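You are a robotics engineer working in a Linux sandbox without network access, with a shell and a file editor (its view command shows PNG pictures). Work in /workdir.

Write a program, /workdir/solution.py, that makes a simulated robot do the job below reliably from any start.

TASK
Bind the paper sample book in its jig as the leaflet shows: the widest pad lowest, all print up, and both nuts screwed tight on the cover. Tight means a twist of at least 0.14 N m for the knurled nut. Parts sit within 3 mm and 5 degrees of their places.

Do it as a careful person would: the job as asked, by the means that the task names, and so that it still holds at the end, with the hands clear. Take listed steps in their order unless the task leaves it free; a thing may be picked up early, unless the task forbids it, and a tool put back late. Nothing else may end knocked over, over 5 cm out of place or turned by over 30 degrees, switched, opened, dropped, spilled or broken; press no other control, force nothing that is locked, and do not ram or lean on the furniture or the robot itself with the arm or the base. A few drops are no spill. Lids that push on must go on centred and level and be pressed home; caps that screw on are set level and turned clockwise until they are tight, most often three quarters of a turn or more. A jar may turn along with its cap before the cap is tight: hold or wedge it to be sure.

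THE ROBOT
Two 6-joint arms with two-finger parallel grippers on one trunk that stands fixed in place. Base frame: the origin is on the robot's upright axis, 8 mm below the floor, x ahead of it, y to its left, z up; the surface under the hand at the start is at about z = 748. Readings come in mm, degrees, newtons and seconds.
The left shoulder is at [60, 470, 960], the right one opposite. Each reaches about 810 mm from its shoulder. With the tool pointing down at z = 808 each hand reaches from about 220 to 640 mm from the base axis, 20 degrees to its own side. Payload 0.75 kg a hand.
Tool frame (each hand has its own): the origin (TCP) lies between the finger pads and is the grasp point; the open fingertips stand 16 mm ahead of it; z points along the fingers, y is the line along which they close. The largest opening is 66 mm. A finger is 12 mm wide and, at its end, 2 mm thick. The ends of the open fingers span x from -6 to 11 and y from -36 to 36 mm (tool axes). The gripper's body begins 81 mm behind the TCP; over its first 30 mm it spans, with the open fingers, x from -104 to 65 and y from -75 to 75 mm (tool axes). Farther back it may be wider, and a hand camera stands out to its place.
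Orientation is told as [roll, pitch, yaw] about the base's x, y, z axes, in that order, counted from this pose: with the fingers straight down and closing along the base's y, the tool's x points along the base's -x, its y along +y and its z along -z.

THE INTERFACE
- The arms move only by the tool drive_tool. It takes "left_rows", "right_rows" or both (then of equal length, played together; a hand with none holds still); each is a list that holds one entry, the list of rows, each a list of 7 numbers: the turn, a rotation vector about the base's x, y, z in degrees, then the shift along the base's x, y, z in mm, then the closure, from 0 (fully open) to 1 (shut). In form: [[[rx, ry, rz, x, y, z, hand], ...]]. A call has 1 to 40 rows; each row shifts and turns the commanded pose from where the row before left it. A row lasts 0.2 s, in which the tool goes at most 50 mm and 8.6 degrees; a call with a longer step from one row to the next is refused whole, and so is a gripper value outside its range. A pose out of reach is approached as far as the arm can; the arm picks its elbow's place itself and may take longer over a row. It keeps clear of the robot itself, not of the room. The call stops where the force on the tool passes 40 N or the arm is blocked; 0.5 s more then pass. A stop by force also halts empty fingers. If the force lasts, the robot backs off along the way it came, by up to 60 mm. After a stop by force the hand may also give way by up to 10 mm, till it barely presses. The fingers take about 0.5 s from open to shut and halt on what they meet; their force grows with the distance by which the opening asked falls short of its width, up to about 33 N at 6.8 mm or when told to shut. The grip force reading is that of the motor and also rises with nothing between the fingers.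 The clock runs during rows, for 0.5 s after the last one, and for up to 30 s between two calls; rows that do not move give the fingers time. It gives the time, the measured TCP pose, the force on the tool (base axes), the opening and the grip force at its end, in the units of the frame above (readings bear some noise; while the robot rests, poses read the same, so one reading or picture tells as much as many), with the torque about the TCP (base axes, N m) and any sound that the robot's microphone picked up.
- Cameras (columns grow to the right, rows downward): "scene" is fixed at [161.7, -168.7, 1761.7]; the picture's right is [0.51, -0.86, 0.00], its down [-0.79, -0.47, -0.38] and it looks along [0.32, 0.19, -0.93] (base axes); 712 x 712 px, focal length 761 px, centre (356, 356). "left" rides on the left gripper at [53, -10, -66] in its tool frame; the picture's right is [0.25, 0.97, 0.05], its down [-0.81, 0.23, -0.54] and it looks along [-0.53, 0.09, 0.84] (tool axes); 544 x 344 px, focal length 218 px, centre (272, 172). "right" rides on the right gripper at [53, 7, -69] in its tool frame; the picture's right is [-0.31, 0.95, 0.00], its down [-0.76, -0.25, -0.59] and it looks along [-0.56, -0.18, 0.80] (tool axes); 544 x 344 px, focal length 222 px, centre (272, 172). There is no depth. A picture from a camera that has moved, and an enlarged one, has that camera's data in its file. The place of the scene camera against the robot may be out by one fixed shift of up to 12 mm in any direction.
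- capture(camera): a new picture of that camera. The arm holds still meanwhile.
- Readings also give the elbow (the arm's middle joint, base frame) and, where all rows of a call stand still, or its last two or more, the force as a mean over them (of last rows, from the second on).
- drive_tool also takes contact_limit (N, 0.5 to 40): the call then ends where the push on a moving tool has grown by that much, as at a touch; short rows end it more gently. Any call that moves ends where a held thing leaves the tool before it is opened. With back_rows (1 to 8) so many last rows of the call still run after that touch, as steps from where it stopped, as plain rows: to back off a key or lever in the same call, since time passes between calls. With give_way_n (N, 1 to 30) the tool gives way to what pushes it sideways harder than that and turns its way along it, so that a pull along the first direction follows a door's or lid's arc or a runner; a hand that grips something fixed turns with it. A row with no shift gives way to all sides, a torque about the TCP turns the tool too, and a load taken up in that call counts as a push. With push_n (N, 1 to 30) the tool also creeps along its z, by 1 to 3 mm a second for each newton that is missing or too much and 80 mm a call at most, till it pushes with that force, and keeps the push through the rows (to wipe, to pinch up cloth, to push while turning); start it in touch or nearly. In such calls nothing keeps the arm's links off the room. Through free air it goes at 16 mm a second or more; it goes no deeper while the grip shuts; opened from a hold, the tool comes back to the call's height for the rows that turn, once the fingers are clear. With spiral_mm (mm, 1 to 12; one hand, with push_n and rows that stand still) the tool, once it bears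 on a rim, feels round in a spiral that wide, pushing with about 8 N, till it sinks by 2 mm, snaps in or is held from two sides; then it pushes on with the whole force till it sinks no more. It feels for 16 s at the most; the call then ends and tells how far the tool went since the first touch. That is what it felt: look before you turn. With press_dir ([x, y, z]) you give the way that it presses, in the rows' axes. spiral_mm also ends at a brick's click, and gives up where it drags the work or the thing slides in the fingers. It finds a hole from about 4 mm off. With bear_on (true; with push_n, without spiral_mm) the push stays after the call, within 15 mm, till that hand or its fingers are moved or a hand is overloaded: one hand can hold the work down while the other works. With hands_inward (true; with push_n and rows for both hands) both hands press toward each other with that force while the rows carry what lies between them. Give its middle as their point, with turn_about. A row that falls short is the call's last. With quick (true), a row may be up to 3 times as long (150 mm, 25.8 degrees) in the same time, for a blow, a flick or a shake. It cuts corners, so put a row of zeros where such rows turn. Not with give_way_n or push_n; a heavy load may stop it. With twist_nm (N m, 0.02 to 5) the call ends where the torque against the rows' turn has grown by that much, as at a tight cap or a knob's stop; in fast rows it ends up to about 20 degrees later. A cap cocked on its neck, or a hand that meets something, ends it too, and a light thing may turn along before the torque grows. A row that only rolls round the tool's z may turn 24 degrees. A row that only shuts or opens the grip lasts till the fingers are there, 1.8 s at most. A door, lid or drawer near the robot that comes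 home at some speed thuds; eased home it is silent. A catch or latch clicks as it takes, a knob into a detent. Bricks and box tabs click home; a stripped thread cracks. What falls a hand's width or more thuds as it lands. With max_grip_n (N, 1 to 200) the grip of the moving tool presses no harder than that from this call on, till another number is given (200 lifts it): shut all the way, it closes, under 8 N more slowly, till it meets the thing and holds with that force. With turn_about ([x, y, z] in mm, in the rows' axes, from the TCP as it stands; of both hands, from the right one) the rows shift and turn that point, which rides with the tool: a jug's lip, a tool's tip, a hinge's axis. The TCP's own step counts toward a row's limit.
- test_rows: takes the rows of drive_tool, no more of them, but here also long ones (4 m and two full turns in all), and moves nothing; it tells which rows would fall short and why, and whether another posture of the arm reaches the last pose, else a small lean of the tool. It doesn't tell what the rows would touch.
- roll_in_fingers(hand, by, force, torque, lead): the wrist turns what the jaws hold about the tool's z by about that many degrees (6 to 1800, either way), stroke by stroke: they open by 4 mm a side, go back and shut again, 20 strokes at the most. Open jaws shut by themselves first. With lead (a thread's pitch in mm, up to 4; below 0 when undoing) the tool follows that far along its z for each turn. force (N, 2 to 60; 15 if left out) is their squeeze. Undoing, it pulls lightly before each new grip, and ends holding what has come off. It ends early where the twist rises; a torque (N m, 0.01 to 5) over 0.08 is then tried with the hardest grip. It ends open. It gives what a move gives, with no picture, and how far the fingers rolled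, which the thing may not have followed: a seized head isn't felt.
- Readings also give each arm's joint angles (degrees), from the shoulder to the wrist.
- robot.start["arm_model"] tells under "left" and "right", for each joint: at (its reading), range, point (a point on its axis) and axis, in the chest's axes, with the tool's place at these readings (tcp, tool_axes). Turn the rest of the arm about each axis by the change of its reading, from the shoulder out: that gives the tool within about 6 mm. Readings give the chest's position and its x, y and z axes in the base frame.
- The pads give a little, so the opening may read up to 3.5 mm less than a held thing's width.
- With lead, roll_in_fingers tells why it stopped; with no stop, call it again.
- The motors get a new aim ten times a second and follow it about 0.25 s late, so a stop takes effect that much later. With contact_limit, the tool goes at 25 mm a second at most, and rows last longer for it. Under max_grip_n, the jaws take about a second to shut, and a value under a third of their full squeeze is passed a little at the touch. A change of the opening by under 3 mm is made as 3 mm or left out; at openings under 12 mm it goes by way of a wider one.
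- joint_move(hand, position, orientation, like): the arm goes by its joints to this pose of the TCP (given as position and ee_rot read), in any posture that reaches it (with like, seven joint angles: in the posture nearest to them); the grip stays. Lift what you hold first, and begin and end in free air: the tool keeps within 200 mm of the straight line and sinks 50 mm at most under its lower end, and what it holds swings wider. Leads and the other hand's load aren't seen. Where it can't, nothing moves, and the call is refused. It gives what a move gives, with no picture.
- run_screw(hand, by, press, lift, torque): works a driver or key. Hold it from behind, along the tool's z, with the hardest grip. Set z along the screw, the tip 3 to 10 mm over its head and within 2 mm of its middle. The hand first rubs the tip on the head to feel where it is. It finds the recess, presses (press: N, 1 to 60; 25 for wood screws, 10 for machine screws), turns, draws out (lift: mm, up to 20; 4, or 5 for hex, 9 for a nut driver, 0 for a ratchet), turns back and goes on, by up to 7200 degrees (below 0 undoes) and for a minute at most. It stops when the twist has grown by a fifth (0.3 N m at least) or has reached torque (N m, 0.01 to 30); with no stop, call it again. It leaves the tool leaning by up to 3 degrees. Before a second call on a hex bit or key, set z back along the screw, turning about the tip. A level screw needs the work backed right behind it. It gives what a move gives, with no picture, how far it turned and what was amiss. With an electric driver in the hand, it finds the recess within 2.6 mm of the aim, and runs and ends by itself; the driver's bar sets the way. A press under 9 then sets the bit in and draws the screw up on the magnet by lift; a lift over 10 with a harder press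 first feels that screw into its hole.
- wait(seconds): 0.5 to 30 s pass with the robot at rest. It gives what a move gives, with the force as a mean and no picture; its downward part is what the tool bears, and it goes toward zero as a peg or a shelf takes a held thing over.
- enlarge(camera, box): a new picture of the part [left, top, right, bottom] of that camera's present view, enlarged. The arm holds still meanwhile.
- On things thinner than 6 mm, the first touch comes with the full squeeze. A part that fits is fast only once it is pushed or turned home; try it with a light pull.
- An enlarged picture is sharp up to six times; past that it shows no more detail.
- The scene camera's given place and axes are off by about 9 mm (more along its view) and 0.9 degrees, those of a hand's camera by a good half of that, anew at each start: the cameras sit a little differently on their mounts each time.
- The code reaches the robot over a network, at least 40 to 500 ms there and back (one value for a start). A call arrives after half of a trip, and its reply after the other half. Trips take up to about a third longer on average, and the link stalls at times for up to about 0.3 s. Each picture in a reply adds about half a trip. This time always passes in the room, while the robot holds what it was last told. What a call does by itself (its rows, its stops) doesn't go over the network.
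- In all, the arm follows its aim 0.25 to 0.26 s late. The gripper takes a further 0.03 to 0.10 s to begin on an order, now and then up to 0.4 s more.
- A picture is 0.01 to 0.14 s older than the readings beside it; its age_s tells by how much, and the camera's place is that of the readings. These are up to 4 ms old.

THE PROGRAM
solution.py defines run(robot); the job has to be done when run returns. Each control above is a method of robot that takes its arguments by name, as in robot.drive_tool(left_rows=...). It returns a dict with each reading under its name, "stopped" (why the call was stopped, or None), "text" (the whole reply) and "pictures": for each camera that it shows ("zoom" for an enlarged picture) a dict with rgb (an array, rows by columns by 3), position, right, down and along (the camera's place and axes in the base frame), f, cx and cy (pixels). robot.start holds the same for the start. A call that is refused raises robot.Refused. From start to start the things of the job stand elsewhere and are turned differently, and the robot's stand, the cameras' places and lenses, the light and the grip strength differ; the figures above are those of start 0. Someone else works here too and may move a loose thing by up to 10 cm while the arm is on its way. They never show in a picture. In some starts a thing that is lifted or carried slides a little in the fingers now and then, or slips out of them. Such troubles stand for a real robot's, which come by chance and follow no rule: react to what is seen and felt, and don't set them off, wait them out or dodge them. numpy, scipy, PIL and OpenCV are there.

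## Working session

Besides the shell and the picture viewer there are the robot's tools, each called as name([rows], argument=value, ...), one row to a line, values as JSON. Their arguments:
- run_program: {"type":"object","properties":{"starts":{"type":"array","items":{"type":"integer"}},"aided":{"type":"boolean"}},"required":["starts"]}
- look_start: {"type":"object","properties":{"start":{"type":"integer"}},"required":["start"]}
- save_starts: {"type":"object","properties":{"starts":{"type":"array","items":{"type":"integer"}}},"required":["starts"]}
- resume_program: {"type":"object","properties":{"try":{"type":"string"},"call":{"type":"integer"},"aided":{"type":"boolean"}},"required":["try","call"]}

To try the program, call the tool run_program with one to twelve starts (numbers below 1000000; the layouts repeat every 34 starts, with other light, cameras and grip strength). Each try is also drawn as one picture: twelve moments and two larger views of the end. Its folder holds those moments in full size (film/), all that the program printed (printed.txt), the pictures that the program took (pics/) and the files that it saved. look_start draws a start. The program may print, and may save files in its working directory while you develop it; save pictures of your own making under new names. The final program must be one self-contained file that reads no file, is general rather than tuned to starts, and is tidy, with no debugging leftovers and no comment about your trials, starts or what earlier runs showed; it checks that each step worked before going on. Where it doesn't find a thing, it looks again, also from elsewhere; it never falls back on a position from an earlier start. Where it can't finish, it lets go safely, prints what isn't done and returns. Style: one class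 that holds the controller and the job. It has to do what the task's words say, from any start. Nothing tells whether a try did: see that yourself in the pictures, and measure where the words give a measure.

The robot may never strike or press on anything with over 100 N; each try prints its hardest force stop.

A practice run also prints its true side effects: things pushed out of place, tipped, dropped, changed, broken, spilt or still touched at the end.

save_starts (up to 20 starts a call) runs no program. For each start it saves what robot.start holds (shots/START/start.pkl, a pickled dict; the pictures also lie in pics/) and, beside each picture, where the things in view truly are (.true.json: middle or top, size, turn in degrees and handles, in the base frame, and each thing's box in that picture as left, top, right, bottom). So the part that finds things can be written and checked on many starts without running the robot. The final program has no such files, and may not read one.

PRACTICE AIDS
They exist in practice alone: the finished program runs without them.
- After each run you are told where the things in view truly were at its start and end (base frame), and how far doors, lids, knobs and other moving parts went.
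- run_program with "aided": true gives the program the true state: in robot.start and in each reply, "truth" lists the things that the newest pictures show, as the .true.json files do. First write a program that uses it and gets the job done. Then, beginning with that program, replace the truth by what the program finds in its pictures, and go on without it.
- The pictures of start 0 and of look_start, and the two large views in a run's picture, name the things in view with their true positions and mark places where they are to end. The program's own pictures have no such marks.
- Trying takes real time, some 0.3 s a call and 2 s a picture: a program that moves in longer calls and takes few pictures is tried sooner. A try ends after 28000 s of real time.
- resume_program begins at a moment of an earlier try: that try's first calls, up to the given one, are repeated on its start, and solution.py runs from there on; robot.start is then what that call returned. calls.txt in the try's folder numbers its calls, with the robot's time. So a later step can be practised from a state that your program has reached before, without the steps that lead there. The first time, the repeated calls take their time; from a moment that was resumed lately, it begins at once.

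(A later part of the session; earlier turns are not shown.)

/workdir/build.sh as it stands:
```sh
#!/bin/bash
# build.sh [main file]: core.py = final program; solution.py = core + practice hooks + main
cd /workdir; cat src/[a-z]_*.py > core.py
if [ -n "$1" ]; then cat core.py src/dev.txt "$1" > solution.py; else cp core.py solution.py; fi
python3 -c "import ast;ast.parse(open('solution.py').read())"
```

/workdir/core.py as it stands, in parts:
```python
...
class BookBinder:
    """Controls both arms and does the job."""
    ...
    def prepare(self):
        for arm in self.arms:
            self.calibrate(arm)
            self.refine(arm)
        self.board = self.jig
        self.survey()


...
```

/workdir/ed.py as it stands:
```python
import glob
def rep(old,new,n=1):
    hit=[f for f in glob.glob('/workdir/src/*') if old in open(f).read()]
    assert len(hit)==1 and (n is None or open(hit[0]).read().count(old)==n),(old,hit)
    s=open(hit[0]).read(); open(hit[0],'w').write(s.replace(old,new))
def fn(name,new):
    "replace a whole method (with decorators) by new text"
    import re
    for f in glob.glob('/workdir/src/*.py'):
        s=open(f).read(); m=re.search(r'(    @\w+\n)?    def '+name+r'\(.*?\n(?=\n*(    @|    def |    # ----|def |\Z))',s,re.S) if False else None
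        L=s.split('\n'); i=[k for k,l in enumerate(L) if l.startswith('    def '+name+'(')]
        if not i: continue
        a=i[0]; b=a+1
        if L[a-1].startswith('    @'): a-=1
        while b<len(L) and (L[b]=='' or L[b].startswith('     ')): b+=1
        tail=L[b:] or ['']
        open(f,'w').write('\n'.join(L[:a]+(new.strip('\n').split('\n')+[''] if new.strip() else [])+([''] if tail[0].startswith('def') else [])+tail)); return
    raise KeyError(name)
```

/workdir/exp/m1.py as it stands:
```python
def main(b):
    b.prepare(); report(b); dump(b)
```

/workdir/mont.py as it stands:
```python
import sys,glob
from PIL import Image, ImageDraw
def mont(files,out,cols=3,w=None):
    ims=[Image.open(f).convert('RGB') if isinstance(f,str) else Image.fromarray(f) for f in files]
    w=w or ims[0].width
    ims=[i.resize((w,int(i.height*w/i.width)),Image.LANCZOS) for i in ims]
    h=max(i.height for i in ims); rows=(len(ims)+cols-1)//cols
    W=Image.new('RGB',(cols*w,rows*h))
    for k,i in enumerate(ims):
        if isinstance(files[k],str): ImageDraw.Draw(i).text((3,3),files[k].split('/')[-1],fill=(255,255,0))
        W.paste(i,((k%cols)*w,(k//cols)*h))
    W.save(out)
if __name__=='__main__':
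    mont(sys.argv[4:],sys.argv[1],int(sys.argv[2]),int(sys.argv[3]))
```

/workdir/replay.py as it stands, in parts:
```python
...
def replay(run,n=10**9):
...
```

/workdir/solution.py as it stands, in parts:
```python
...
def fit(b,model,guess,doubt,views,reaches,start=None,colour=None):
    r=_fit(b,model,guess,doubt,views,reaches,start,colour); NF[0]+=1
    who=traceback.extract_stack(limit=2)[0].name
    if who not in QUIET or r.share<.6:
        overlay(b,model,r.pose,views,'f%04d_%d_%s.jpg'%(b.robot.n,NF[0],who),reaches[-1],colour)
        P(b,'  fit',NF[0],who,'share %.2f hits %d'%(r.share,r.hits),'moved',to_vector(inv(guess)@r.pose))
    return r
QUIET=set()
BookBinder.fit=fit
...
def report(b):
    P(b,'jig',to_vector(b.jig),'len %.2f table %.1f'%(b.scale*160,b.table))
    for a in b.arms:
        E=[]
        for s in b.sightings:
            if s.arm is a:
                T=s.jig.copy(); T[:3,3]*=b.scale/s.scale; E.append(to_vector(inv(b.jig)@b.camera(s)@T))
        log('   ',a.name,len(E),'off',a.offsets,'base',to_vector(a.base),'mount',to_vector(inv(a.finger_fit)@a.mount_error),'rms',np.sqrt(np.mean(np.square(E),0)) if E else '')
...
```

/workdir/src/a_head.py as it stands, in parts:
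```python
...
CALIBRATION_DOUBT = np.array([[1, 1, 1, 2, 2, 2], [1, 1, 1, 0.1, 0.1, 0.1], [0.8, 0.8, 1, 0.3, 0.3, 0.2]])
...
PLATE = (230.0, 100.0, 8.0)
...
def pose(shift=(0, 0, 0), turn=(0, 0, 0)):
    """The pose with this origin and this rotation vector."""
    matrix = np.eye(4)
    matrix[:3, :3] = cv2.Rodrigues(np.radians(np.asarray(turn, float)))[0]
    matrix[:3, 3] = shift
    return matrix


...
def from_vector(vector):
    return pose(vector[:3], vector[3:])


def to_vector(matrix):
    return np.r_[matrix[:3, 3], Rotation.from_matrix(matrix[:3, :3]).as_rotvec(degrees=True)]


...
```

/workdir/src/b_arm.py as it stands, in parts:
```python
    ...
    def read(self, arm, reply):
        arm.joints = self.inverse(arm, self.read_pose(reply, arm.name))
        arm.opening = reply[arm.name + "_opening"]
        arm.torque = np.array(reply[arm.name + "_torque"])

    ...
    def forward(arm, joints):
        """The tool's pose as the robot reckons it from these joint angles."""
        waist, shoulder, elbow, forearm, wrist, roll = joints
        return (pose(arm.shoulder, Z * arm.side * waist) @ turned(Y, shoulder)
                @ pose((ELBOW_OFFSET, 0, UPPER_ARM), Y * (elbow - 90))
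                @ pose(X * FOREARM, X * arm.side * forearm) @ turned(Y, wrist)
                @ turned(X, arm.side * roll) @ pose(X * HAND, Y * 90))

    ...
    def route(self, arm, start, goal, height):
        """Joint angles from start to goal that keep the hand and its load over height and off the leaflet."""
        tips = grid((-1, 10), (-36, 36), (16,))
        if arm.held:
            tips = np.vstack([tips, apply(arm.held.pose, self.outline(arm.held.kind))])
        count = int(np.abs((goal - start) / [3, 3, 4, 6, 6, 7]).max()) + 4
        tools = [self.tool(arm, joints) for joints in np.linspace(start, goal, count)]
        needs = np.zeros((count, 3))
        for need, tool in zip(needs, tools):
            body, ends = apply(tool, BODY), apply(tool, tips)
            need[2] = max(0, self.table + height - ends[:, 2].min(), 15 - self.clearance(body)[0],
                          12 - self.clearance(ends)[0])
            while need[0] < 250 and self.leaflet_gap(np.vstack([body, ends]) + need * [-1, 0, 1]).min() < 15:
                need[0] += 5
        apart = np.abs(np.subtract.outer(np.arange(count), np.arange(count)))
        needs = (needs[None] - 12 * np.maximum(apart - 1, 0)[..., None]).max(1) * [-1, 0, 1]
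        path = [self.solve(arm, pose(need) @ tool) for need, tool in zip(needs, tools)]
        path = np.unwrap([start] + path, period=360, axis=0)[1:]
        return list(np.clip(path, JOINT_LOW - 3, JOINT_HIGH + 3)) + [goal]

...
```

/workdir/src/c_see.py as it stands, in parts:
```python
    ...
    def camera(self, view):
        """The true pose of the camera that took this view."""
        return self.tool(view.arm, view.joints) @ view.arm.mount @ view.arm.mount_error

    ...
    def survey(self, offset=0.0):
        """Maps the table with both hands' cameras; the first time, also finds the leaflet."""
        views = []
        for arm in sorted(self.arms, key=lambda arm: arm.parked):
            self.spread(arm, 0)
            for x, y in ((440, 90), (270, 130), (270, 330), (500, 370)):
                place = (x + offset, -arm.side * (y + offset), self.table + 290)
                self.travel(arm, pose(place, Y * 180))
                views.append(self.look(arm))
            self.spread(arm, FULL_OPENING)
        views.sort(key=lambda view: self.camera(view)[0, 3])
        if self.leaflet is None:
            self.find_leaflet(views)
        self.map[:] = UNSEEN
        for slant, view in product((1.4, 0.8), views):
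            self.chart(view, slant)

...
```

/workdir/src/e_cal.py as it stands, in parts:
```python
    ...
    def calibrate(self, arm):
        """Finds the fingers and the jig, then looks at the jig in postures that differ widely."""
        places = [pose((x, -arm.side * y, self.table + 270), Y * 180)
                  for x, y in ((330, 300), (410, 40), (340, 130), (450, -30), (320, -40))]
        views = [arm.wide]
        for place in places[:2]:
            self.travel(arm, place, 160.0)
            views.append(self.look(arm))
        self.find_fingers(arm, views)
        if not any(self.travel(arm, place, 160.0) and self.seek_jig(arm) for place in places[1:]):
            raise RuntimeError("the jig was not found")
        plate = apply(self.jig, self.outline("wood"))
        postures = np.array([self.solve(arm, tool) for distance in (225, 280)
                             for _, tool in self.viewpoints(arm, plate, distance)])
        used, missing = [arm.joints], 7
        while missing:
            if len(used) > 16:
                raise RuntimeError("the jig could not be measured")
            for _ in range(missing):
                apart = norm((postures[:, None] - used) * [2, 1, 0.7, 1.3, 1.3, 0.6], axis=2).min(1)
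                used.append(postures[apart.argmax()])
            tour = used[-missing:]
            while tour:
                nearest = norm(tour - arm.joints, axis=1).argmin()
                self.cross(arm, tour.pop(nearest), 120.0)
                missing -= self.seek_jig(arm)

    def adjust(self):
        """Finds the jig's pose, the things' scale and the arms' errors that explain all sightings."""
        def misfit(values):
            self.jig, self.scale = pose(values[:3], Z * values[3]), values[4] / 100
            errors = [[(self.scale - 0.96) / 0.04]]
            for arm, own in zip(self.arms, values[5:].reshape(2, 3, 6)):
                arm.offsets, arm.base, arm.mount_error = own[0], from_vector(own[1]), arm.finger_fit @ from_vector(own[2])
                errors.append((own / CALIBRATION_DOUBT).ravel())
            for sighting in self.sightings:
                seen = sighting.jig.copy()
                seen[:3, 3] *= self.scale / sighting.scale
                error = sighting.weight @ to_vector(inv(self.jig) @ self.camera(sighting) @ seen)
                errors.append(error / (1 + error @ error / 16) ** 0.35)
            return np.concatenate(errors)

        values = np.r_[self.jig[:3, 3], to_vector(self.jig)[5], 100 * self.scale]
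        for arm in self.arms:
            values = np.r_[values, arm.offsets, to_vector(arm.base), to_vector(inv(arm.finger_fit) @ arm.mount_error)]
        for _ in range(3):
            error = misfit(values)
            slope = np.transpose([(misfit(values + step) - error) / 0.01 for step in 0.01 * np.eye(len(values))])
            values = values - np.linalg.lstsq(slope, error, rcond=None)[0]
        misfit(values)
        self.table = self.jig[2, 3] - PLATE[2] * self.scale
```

```bash
cd /workdir; cat runs/012_start*/log.txt | cut -c1-200
```

```text
[7 18s]   fit 1 find_fingers share 0.93 hits 235 moved [-0.72  4.17  1.03 -0.23 -0.04  0.27]
[10 21s]   fit 2 sight_jig share 0.92 hits 132 moved [ -4.26   6.48 -13.92  -0.08   0.84   1.08]
[13 28s]   fit 3 sight_jig share 0.91 hits 128 moved [ 2.51 -0.74  0.04 -2.02  0.48 -0.7 ]
[16 33s]   fit 4 sight_jig share 0.91 hits 129 moved [  2.66   3.06 -15.18   2.05   3.84  -0.48]
[19 41s]   fit 5 sight_jig share 0.91 hits 128 moved [ -2.3    1.49 -13.67  -3.45  -1.42  -1.32]
[23 57s]   fit 6 sight_jig share 0.00 hits 0 moved [0. 0. 0. 0. 0. 0.]
Traceback (most recent call last):
  File "solution.py", line 808, in run
    try: main(b)
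         ~~~~^^^
  File "solution.py", line 813, in main
    b.prepare(); report(b); dump(b)
    ~~~~~~~~~^^
  File "solution.py", line 726, in prepare
    self.calibrate(arm)
    ~~~~~~~~~~~~~~^^^^^
  File "solution.py", line 694, in calibrate
    self.cross(arm, tour.pop(nearest), 120.0)
    ~~~~~~~~~~^^^^^^^^^^^^^^^^^^^^^^^^^^^^^^^
  File "solution.py", line 292, in cross
    return self.follow(arm, self.route(arm, arm.joints, joints, height), rest=1)
           ~~~~~~~~~~~^^^^^^^^^^^^^^^^^^^^^^^^^^^^^^^^^^^^^^^^^^^^^^^^^^^^^^^^^^
  File "solution.py", line 263, in follow
    done = self.drive(arm, [arm.joints - 0.7 * trail[0] - 0.3 * arm.trail.mean(0), *(path - trail)], **options)
  File "solution.py", line 241, in drive
    reply = self.robot.drive_tool(**{arm.name + "_rows": [list(batch)]}, **options)
  File "solution.py", line 751, in f
    r=getattr(s.r,n)(**k); s.n+=1; s.note(r); REC.append((n,k,strip(r)))
Refused: row 26 steps farther than a row can; nothing moved
[23 57s] end cpu 2
[7 18s]   fit 1 find_fingers share 0.99 hits 249 moved [ 0.54 -0.47 -0.54  0.28 -0.22  0.  ]
[10 22s]   fit 2 sight_jig share 0.95 hits 127 moved [-0.44  0.2   0.44 -1.85 -1.4   1.11]
[13 30s]   fit 3 sight_jig share 1.00 hits 146 moved [  5.64  -5.11 -11.53   2.43   3.19  -1.28]
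[16 35s]   fit 4 sight_jig share 0.99 hits 125 moved [-5.55 -0.27  1.89 -7.29 -6.45 -1.8 ]
[19 40s]   fit 5 sight_jig share 0.14 hits 17 moved [-2.54  1.36  5.97  1.94  6.51 -1.8 ]
[22 46s]   fit 6 sight_jig share 0.20 hits 29 moved [-6.31 -5.8  22.82  0.88  5.89  0.81]
[26 59s]   fit 7 sight_jig share 0.32 hits 35 moved [-2.55 -0.12 -3.9  -0.53 -0.62  0.81]
[29 64s]   fit 8 sight_jig share 0.53 hits 82 moved [-0.69 -5.11  4.3   3.69 -1.47 -0.39]
[32 70s]   fit 9 sight_jig share 0.24 hits 37 moved [-3.08  1.23 -2.43  1.4  -1.47 -0.37]
[35 76s]   fit 10 sight_jig share 0.21 hits 32 moved [ 1.63  2.1  -1.48 -5.29  1.85 -2.33]
[38 83s]   fit 11 sight_jig share 0.80 hits 122 moved [ -2.25   6.12 -11.33  10.77   5.84   4.54]
[41 88s]   fit 12 sight_jig share 0.09 hits 9 moved [-2.6  -4.92 -3.11  0.09 -0.49 -1.21]
[44 95s]   fit 13 sight_jig share 0.00 hits 0 moved [ 0.  0.  0. -0.  0. -0.]
[48 106s]   fit 14 sight_jig share 0.00 hits 0 moved [0. 0. 0. 0. 0. 0.]
[51 110s]   fit 15 sight_jig share 0.00 hits 0 moved [0. 0. 0. 0. 0. 0.]
[55 121s]   fit 16 sight_jig share 0.08 hits 11 moved [ 13.95  -9.98 -10.94   5.13  -1.75   3.14]
[58 125s]   fit 17 sight_jig share 0.00 hits 0 moved [0. 0. 0. 0. 0. 0.]
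[61 131s]   fit 18 sight_jig share 0.00 hits 0 moved [0. 0. 0. 0. 0. 0.]
Traceback (most recent call last):
  File "solution.py", line 808, in run
    try: main(b)
         ~~~~^^^
  File "solution.py", line 813, in main
    b.prepare(); report(b); dump(b)
    ~~~~~~~~~^^
  File "solution.py", line 726, in prepare
    self.calibrate(arm)
    ~~~~~~~~~~~~~~^^^^^
  File "solution.py", line 687, in calibrate
    raise RuntimeError("the jig could not be measured")
RuntimeError: the jig could not be measured
[61 131s] end cpu 4
```

```bash
cd /workdir; cat > /tmp/t.py <<'E'
import sys; sys.path.insert(0,'/workdir')
import solution as S, replay
a=S.BookBinder.adjust
def adj(b): a(b); S.report(b)
S.BookBinder.adjust=adj
S_,b=replay.replay('runs/012_start7',19)
for v in b.views: print(v.n,v.joints)
E
python3 /tmp/t.py; grep -v right /tmp/rp/log.txt; python3 mont.py pics/a.png 3 620 /tmp/rp/f001*.jpg runs/012_start14/f0023*.jpg runs/012_start14/f0019*.jpg; wc -l core.py
```

```text
replay ended at 20
5 [ 32.23  -7.13 106.94   0.01  79.64  31.97]
7 [ 50.83  52.77  16.88   0.02 111.47  50.57]
9 [ 50.83  53.37  15.59  -0.05 112.23  50.81]
10 [ 50.83  53.38  15.6   -0.05 112.24  50.81]
12 [ 33.16  53.8   33.22  27.6   77.   154.7 ]
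13 [ 33.16  53.8   33.22  27.6   77.   154.7 ]
15 [ 46.76  21.05  94.99   0.67  22.47 166.48]
16 [ 46.76  21.05  94.99   0.66  22.47 166.48]
18 [18.05 29.5  92.82 71.78 59.1  70.05]
19 [18.05 29.5  92.82 71.78 59.1  70.04]
[7 18s]   fit 1 find_fingers share 0.99 hits 249 moved [ 0.54 -0.47 -0.54  0.28 -0.22  0.  ]
[10 22s]   fit 2 sight_jig share 0.95 hits 127 moved [-0.44  0.2   0.44 -1.85 -1.4   1.11]
[10 22s] jig [495.84  52.37 753.41   0.     0.   -86.35] len 153.94 table 745.7
    left 1 off [ 0.35 -0.13 -0.17 -5.45 -0.66  0.32] base [ 0.01  0.01  0.    0.01 -0.01  0.  ] mount [ 0.    0.01  0.   -0.14  0.02  0.01] rms [2.3  0.5  4.61 2.94 0.95 0.63]
[13 30s]   fit 3 sight_jig share 1.00 hits 146 moved [  5.64  -5.11 -11.53   2.43   3.19  -1.28]
[13 30s] jig [384.66  -1.55 777.02  -0.    -0.   -95.84] len 137.98 table 770.1
    left 2 off [ 0.04  0.05 -0.11  9.38  1.48 -1.42] base [ 0.    0.    0.   -0.    0.01  0.  ] mount [-0.06 -0.35 -0.42  0.29 -0.01  0.01] rms [ 4.33 37.36 19.71  7.94  7.48  3.57]
[16 35s]   fit 4 sight_jig share 0.99 hits 125 moved [-5.55 -0.27  1.89 -7.29 -6.45 -1.8 ]
[16 35s] jig [609.35  22.21 730.35   0.     0.   -69.86] len 165.29 table 722.1
    left 3 off [ -0.    -0.99  -0.84 -13.78  -1.77   0.03] base [-0.    0.    0.    0.   -0.01  0.  ] mount [ 0.04  0.76  0.43 -0.58 -0.07 -0.  ] rms [85.05 56.79 26.77 10.99  4.53 19.35]
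[19 40s]   fit 5 sight_jig share 0.14 hits 17 moved [-2.54  1.36  5.97  1.94  6.51 -1.8 ]
733 core.py
```

View /workdir/pics/a.png

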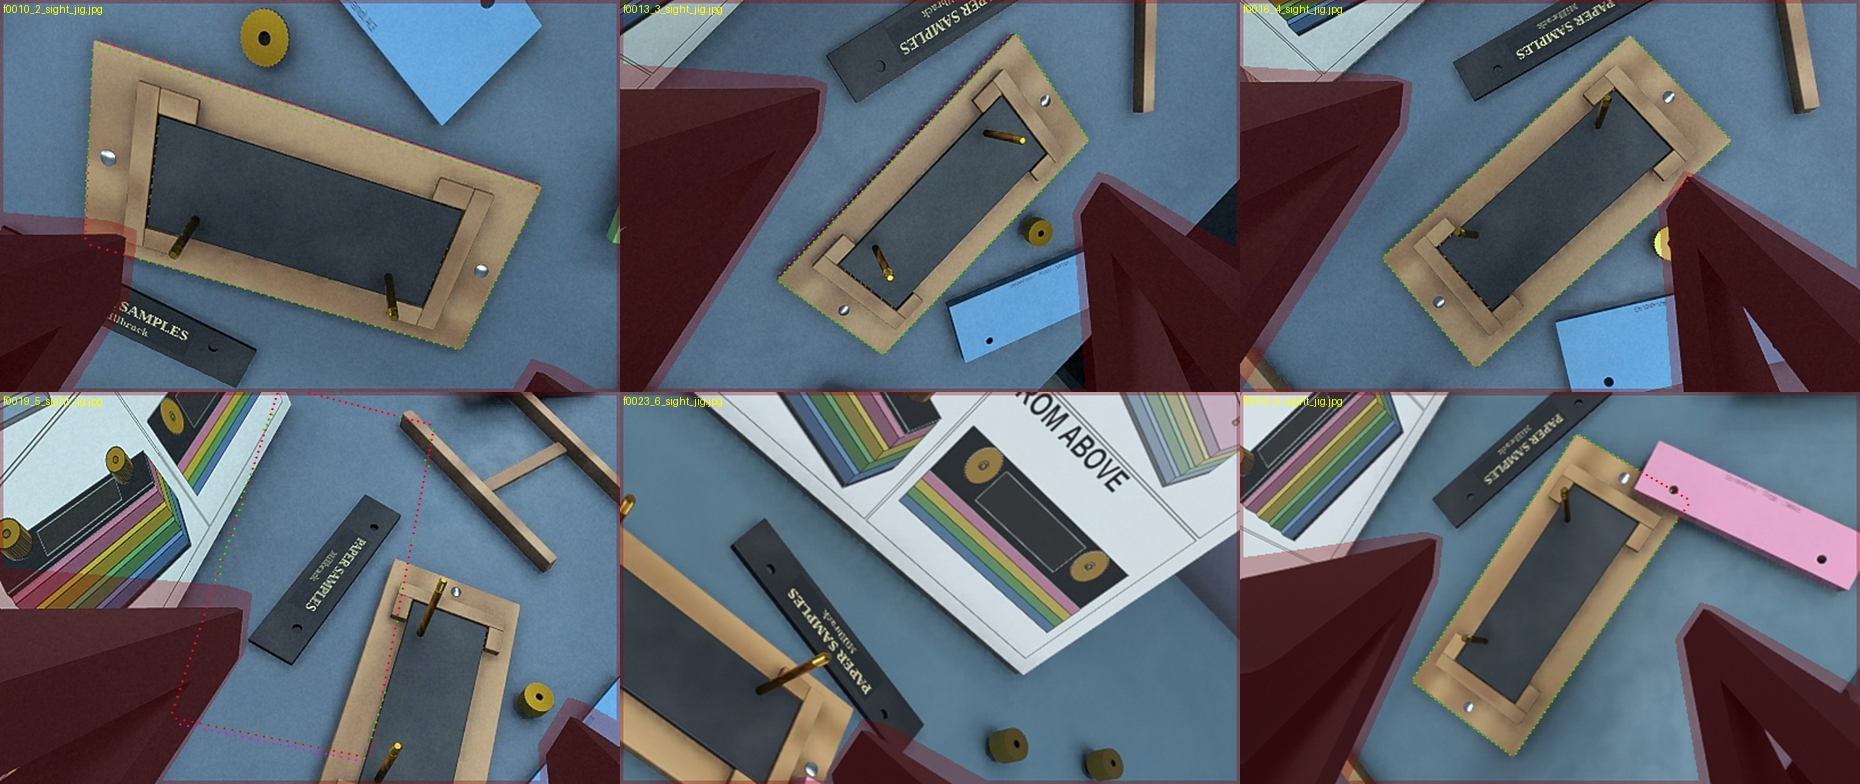

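```bash
cd /workdir; python3 - <<'E'
from ed import *
fn('adjust','''
    def adjust(self):
        """Finds the jig's pose, the things' scale and the arms' errors that explain all sightings."""
        def misfit(values):
            self.jig, self.scale = pose(values[:3], Z * values[3]), values[4] / 100
            errors = [np.full(6, (self.scale - 0.96) / 0.08)]
            for arm, own in zip(self.arms, values[5:].reshape(2, 3, 6)):
                arm.offsets, arm.base = own[0], from_vector(own[1])
                arm.mount_error = arm.finger_fit @ from_vector(own[2])
                errors += list(own / CALIBRATION_DOUBT)
            for sighting in self.sightings:
                seen = sighting.jig.copy()
                seen[:3, 3] *= self.scale / sighting.scale
                errors.append(sighting.weight @ to_vector(inv(self.jig) @ self.camera(sighting) @ seen))
            return np.array(errors)

        values = np.r_[self.jig[:3, 3], to_vector(self.jig)[5], 100 * self.scale]
        for arm in self.arms:
            values = np.r_[values, arm.offsets, to_vector(arm.base), to_vector(inv(arm.finger_fit) @ arm.mount_error)]
        for tolerance in (1000, 20, 8, 4, 3):
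            error = misfit(values)
            weight = 1 / np.hypot(1, norm(error, axis=1, keepdims=True) / tolerance)
            weight[:-len(self.sightings)] = 1
            slope = [(weight * (misfit(values + step) - error)).ravel() / 0.01 for step in 0.01 * np.eye(len(values))]
            values = values - np.linalg.lstsq(np.transpose(slope), (weight * error).ravel(), rcond=None)[0]
        misfit(values)
        self.table = self.jig[2, 3] - PLATE[2] * self.scale
''')
fn('drive','''
    def drive(self, arm, commands, speed=220.0, rest=0, **options):
        """Sends the arm through these joint commands; tells whether nothing stopped it."""
        rows, joints, ahead = [], arm.command, list(commands)[::-1]
        while ahead:
            start, end = self.forward(arm, joints), self.forward(arm, ahead[-1])
            turn, shift = to_vector(end @ inv(start))[3:], end[:3, 3] - start[:3, 3]
            count = np.ceil(max(norm(shift) / (0.2 * speed), norm(turn) / 8.4))
            if count > 1:
                ahead.append(joints + (ahead[-1] - joints) / count)
            else:
                joints = ahead.pop()
                rows.append((np.r_[turn, shift, arm.closure].tolist(), joints))
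        rows += [([0.0] * 6 + [arm.closure], joints)] * rest
        for first in range(0, len(rows), 40):
            batch, steps = zip(*rows[first:first + 40])
            reply = self.robot.drive_tool(**{arm.name + "_rows": [list(batch)]}, **options)
            self.read(arm, reply)
            arm.command = steps[-1]
            if reply["stopped"] or "out of reach" in reply["text"]:
                arm.command, arm.synced = arm.joints - arm.trail.mean(0), False
                return False
        return True
''')
rep("((330, 300), (410, 40), (340, 130), (450, -30), (320, -40))","((330, 300), (370, 70), (320, 150), (430, 140), (300, 10))")
rep("((440, 90), (270, 130), (270, 330), (500, 370))","((430, 130), (270, 130), (270, 330), (500, 370))")
rep("place = (x + offset, -arm.side * (y + offset), self.table + 290)","place = (x - offset, -arm.side * (y + offset), self.table + 280)")
rep("[3, 3, 4, 6, 6, 7]).max()) + 4","[4, 4, 5, 6, 6, 7]).max()) + 3")
rep("QUIET=set()","QUIET={'sight_jig','find_fingers'}"); rep("r.share<.6","r.share<.8")
rep("            self.refine(arm)\n","")
E
./build.sh exp/m1.py
```

```text
(no output)
```

run_program(starts=[7,14,30], aided=true)

```text
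start 7: the program ran to its end; ended at 176 s after 84 calls; force stops 0; side effects: none; picture: runs/013_start7/film.png
truly, at the start (base frame, mm): sample pad middle [342.0, 39.0, 744.0], turned 61.0 degrees; sample pad middle [392.0, 264.0, 757.0], turned 99.0 degrees; sample pad middle [641.0, 364.0, 744.0], turned -81.0 degrees; sample pad middle [439.0, -324.0, 753.0], turned -138.0 degrees; front cover middle [546.0, -44.0, 741.0], turned 77.0 degrees; knurled nut middle [391.0, 6.0, 746.0], turned 143.0 degrees; knurled nut middle [606.0, -271.0, 746.0], turned 52.0 degrees; paper rest middle [448.0, 324.0, 745.0], turned -88.0 degrees; back board middle [462.0, 41.0, 774.0], turned -91.0 degrees; paper rest middle [429.0, -216.0, 745.0], turned -125.0 degrees; leaflet middle [722.0, 27.0, 873.0], turned -92.0 degrees
truly, at the end (base frame, mm): sample pad middle [342.0, 39.0, 744.0], turned 61.0 degrees; sample pad middle [392.0, 264.0, 757.0], turned 99.0 degrees; sample pad middle [641.0, 364.0, 744.0], turned -81.0 degrees; sample pad middle [439.0, -324.0, 753.0], turned -138.0 degrees; front cover middle [546.0, -44.0, 741.0], turned 77.0 degrees; knurled nut middle [391.0, 6.0, 746.0], turned 143.0 degrees; knurled nut middle [606.0, -271.0, 746.0], turned 52.0 degrees; paper rest middle [448.0, 324.0, 745.0], turned -88.0 degrees; dinosaur skull middle [444.0, -568.0, 766.0], turned -119.0 degrees; horn piece middle [399.0, -650.0, 771.0], turned -119.0 degrees; neck frill middle [476.0, -626.0, 782.0], turned -119.0 degrees; rocket fin middle [410.0, 667.0, 767.0], turned -109.0 degrees; small leg frame middle [524.0, -653.0, 795.0], turned -119.0 degrees; back board middle [462.0, 41.0, 774.0], turned -91.0 degrees; leg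 holder middle [500.0, -639.0, 746.0], turned -119.0 degrees; large leg frame middle [573.0, -679.0, 800.0], turned -119.0 degrees

start 14: the program ran to its end; ended at 179 s after 84 calls; force stops 0; side effects: none; picture: runs/013_start14/film.png
truly, at the start (base frame, mm): sample pad middle [417.0, -177.0, 747.0], turned -138.0 degrees; sample pad middle [343.0, 295.0, 748.0], turned -31.0 degrees; sample pad middle [520.0, 397.0, 748.0], turned -134.0 degrees; sample pad middle [403.0, -43.0, 741.0], turned 13.0 degrees; front cover middle [561.0, 12.0, 733.0], turned 80.0 degrees; knurled nut middle [642.0, -197.0, 738.0], turned 154.0 degrees; knurled nut middle [593.0, -121.0, 738.0], turned 1.0 degrees; horn piece middle [551.0, -671.0, 766.0], turned -51.0 degrees; dinosaur skull middle [487.0, -593.0, 761.0], turned -51.0 degrees; neck frill middle [558.0, -585.0, 778.0], turned -51.0 degrees; small leg frame middle [605.0, -546.0, 793.0], turned -51.0 degrees; paper rest middle [436.0, 344.0, 737.0], turned -97.0 degrees; leg holder middle [582.0, -565.0, 740.0], turned -51.0 degrees; back board middle [473.0, 84.0, 766.0], turned -84.0 degrees; large leg frame middle [652.0, -508.0, 798.0], turned -51.0 degrees; leaflet middle [722.0, 119.0, 871.0], turned -83.0 degrees
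truly, at the end (base frame, mm): sample pad middle [417.0, -177.0, 747.0], turned -138.0 degrees; sample pad middle [343.0, 295.0, 748.0], turned -31.0 degrees; sample pad middle [520.0, 397.0, 748.0], turned -134.0 degrees; sample pad middle [403.0, -43.0, 741.0], turned 13.0 degrees; front cover middle [561.0, 12.0, 733.0], turned 80.0 degrees; knurled nut middle [642.0, -197.0, 738.0], turned 154.0 degrees; knurled nut middle [593.0, -121.0, 738.0], turned 1.0 degrees; paper rest middle [436.0, 344.0, 737.0], turned -97.0 degrees; leaflet middle [722.0, 119.0, 871.0], turned -83.0 degrees; back board middle [473.0, 84.0, 766.0], turned -84.0 degrees; dinosaur skull middle [487.0, -593.0, 761.0], turned -51.0 degrees; neck frill middle [558.0, -585.0, 778.0], turned -51.0 degrees; small leg frame middle [605.0, -546.0, 793.0], turned -51.0 degrees

start 30: the program ran to its end; ended at 161 s after 88 calls; force stops 0; side effects: none; picture: runs/013_start30/film.png
truly, at the start (base frame, mm): sample pad middle [408.0, -199.0, 757.0], turned -147.0 degrees; sample pad middle [438.0, 207.0, 754.0], turned 118.0 degrees; sample pad middle [589.0, 273.0, 747.0], turned -8.0 degrees; sample pad middle [694.0, -337.0, 745.0], turned -27.0 degrees; front cover middle [430.0, -21.0, 742.0], turned 108.0 degrees; knurled nut middle [605.0, -70.0, 746.0], turned 167.0 degrees; knurled nut middle [540.0, -182.0, 746.0], turned -30.0 degrees; paper rest middle [431.0, -272.0, 746.0], turned -105.0 degrees; back board middle [542.0, -24.0, 774.0], turned -96.0 degrees; paper rest middle [515.0, 268.0, 745.0], turned -100.0 degrees
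truly, at the end (base frame, mm): sample pad middle [408.0, -199.0, 757.0], turned -147.0 degrees; sample pad middle [438.0, 207.0, 754.0], turned 118.0 degrees; sample pad middle [589.0, 273.0, 747.0], turned -8.0 degrees; sample pad middle [694.0, -337.0, 745.0], turned -27.0 degrees; front cover middle [430.0, -21.0, 742.0], turned 108.0 degrees; knurled nut middle [605.0, -70.0, 746.0], turned 167.0 degrees; knurled nut middle [540.0, -182.0, 746.0], turned -30.0 degrees; paper rest middle [515.0, 268.0, 745.0], turned -100.0 degrees; dinosaur skull middle [380.0, -587.0, 770.0], turned -99.0 degrees; rocket fin middle [495.0, 632.0, 769.0], turned -125.0 degrees; neck frill middle [434.0, -635.0, 787.0], turned -99.0 degrees; small leg frame middle [495.0, -645.0, 802.0], turned -99.0 degrees; rocket fin middle [452.0, 662.0, 769.0], turned -125.0 degrees; horn piece middle [363.0, -688.0, 775.0], turned -99.0 degrees; fin holder middle [430.0, 677.0, 746.0], turned -125.0 degrees; large leg frame middle [555.0, -655.0, 807.0], turned -99.0 degrees
```

```bash
cd /workdir; cat runs/013_start*/log.txt | cut -c1-200; python3 mont.py pics/a.png 2 940 runs/013_start*/map*.png
```

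```text
[84 179s] survey; leaflet [621.22 105.   730.38   0.     0.   -83.06] 437.1783632937175
    blue [(0.61, [420.0, -180.0]), (0.24, [484.0, -126.0])]
    green [(0.95, [346.0, 298.0]), (0.34, [416.0, 252.0])]
    yellow [(0.84, [526.0, 400.0]), (0.29, [466.0, 340.0])]
    pink [(0.97, [406.0, -44.0]), (0.37, [488.0, -22.0])]
    dark [(0.77, [560.0, 10.0]), (0.69, [210.0, 520.0])]
    brass [(0.87, [596.0, -122.0]), (0.85, [644.0, -198.0]), (0.25, [470.0, 348.0]), (0.2, [552.0, 388.0])]
[84 179s] jig [475.16  81.39 737.94   0.     0.   -83.48] len 151.34 table 730.4
    left 8 off [-0.42  0.34  0.11  0.81 -1.37 -3.73] base [ 0.09 -0.14  0.67  0.17 -0.14 -0.01] mount [-0.58  0.68  0.93 -0.04  0.09  0.14] rms [0.34 0.21 0.92 0.95 0.36 0.1 ]
    right 8 off [ 1.14  0.21  0.04 -3.18 -0.74  0.35] base [-0.09  0.14 -0.67  0.03  0.12  0.01] mount [ 0.35  1.08  0.04  0.01 -0.08 -0.04] rms [0.26 0.15 0.35 0.31 0.3  0.11]
[84 179s] end cpu 11
[13 18s]   fit 3 sight_jig share 0.23 hits 32 moved [-10.08   8.93  -5.55  -1.57  -5.02  -4.24]
[88 161s] survey; leaflet [702.71 -44.   738.95  -0.    -0.   -94.16] 405.05516852130734
    blue [(0.96, [410.0, -206.0]), (0.31, [342.0, -258.0])]
    green [(0.93, [442.0, 206.0]), (0.34, [478.0, 128.0])]
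    yellow [(0.28, [594.0, 266.0]), (0.11, [510.0, 280.0])]
    pink [(0.3, [626.0, -310.0]), (0.15, [530.0, 540.0])]
    dark [(0.69, [430.0, -24.0]), (0.53, [306.0, -96.0])]
    brass [(0.68, [606.0, -76.0]), (0.65, [538.0, -188.0]), (0.11, [414.0, -326.0]), (0.1, [588.0, 10.0])]
[88 161s] jig [541.89 -29.1  746.65  -0.    -0.   -96.14] len 154.11 table 738.9
    left 8 off [ 0.8   0.18 -0.29 -0.91 -0.73  2.15] base [-0.08 -0.19  0.5   0.08  0.09 -0.  ] mount [ 0.16  0.58  0.45  0.11 -0.   -0.03] rms [0.25 0.15 0.3  0.24 0.24 0.07]
    right 8 off [-0.46  0.28 -0.3  -0.71  1.66  2.63] base [ 0.08  0.19 -0.5  -0.04  0.03  0.  ] mount [ 0.04  0.93  1.13 -0.07 -0.1  -0.02] rms [0.22 0.1  0.2  0.32 0.22 0.07]
[88 161s] end cpu 11
[84 176s] survey; leaflet [617.57  30.   738.22  -0.    -0.   -91.6 ] 420.1624781443985
    blue [(0.94, [338.0, 40.0]), (0.32, [378.0, 116.0])]
    green [(0.94, [388.0, 272.0]), (0.36, [402.0, 188.0])]
    yellow [(0.15, [622.0, 364.0]), (0.1, [628.0, 278.0])]
    pink [(0.93, [440.0, -326.0]), (0.36, [374.0, -380.0])]
    dark [(0.7, [538.0, -46.0]), (0.51, [232.0, -194.0])]
    brass [(0.9, [388.0, 8.0]), (0.89, [602.0, -272.0]), (0.3, [454.0, -540.0]), (0.13, [494.0, 128.0])]
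[84 176s] jig [457.95  41.6  745.93  -0.    -0.   -90.88] len 154.22 table 738.2
    left 8 off [-0.09  0.11  0.33 -0.6   0.55 -2.37] base [ 0.01 -0.01  0.44  0.1  -0.09 -0.  ] mount [-0.41  0.44  1.19  0.16  0.17  0.1 ] rms [0.3  0.41 0.47 0.53 0.4  0.28]
    right 8 off [ 0.08  0.33 -0.38 -0.78  1.8   2.07] base [-0.01  0.01 -0.44 -0.08  0.02  0.  ] mount [ 0.56  0.68  1.28  0.09 -0.19 -0.07] rms [0.2  0.15 0.15 0.27 0.21 0.1 ]
[84 176s] end cpu 10
```

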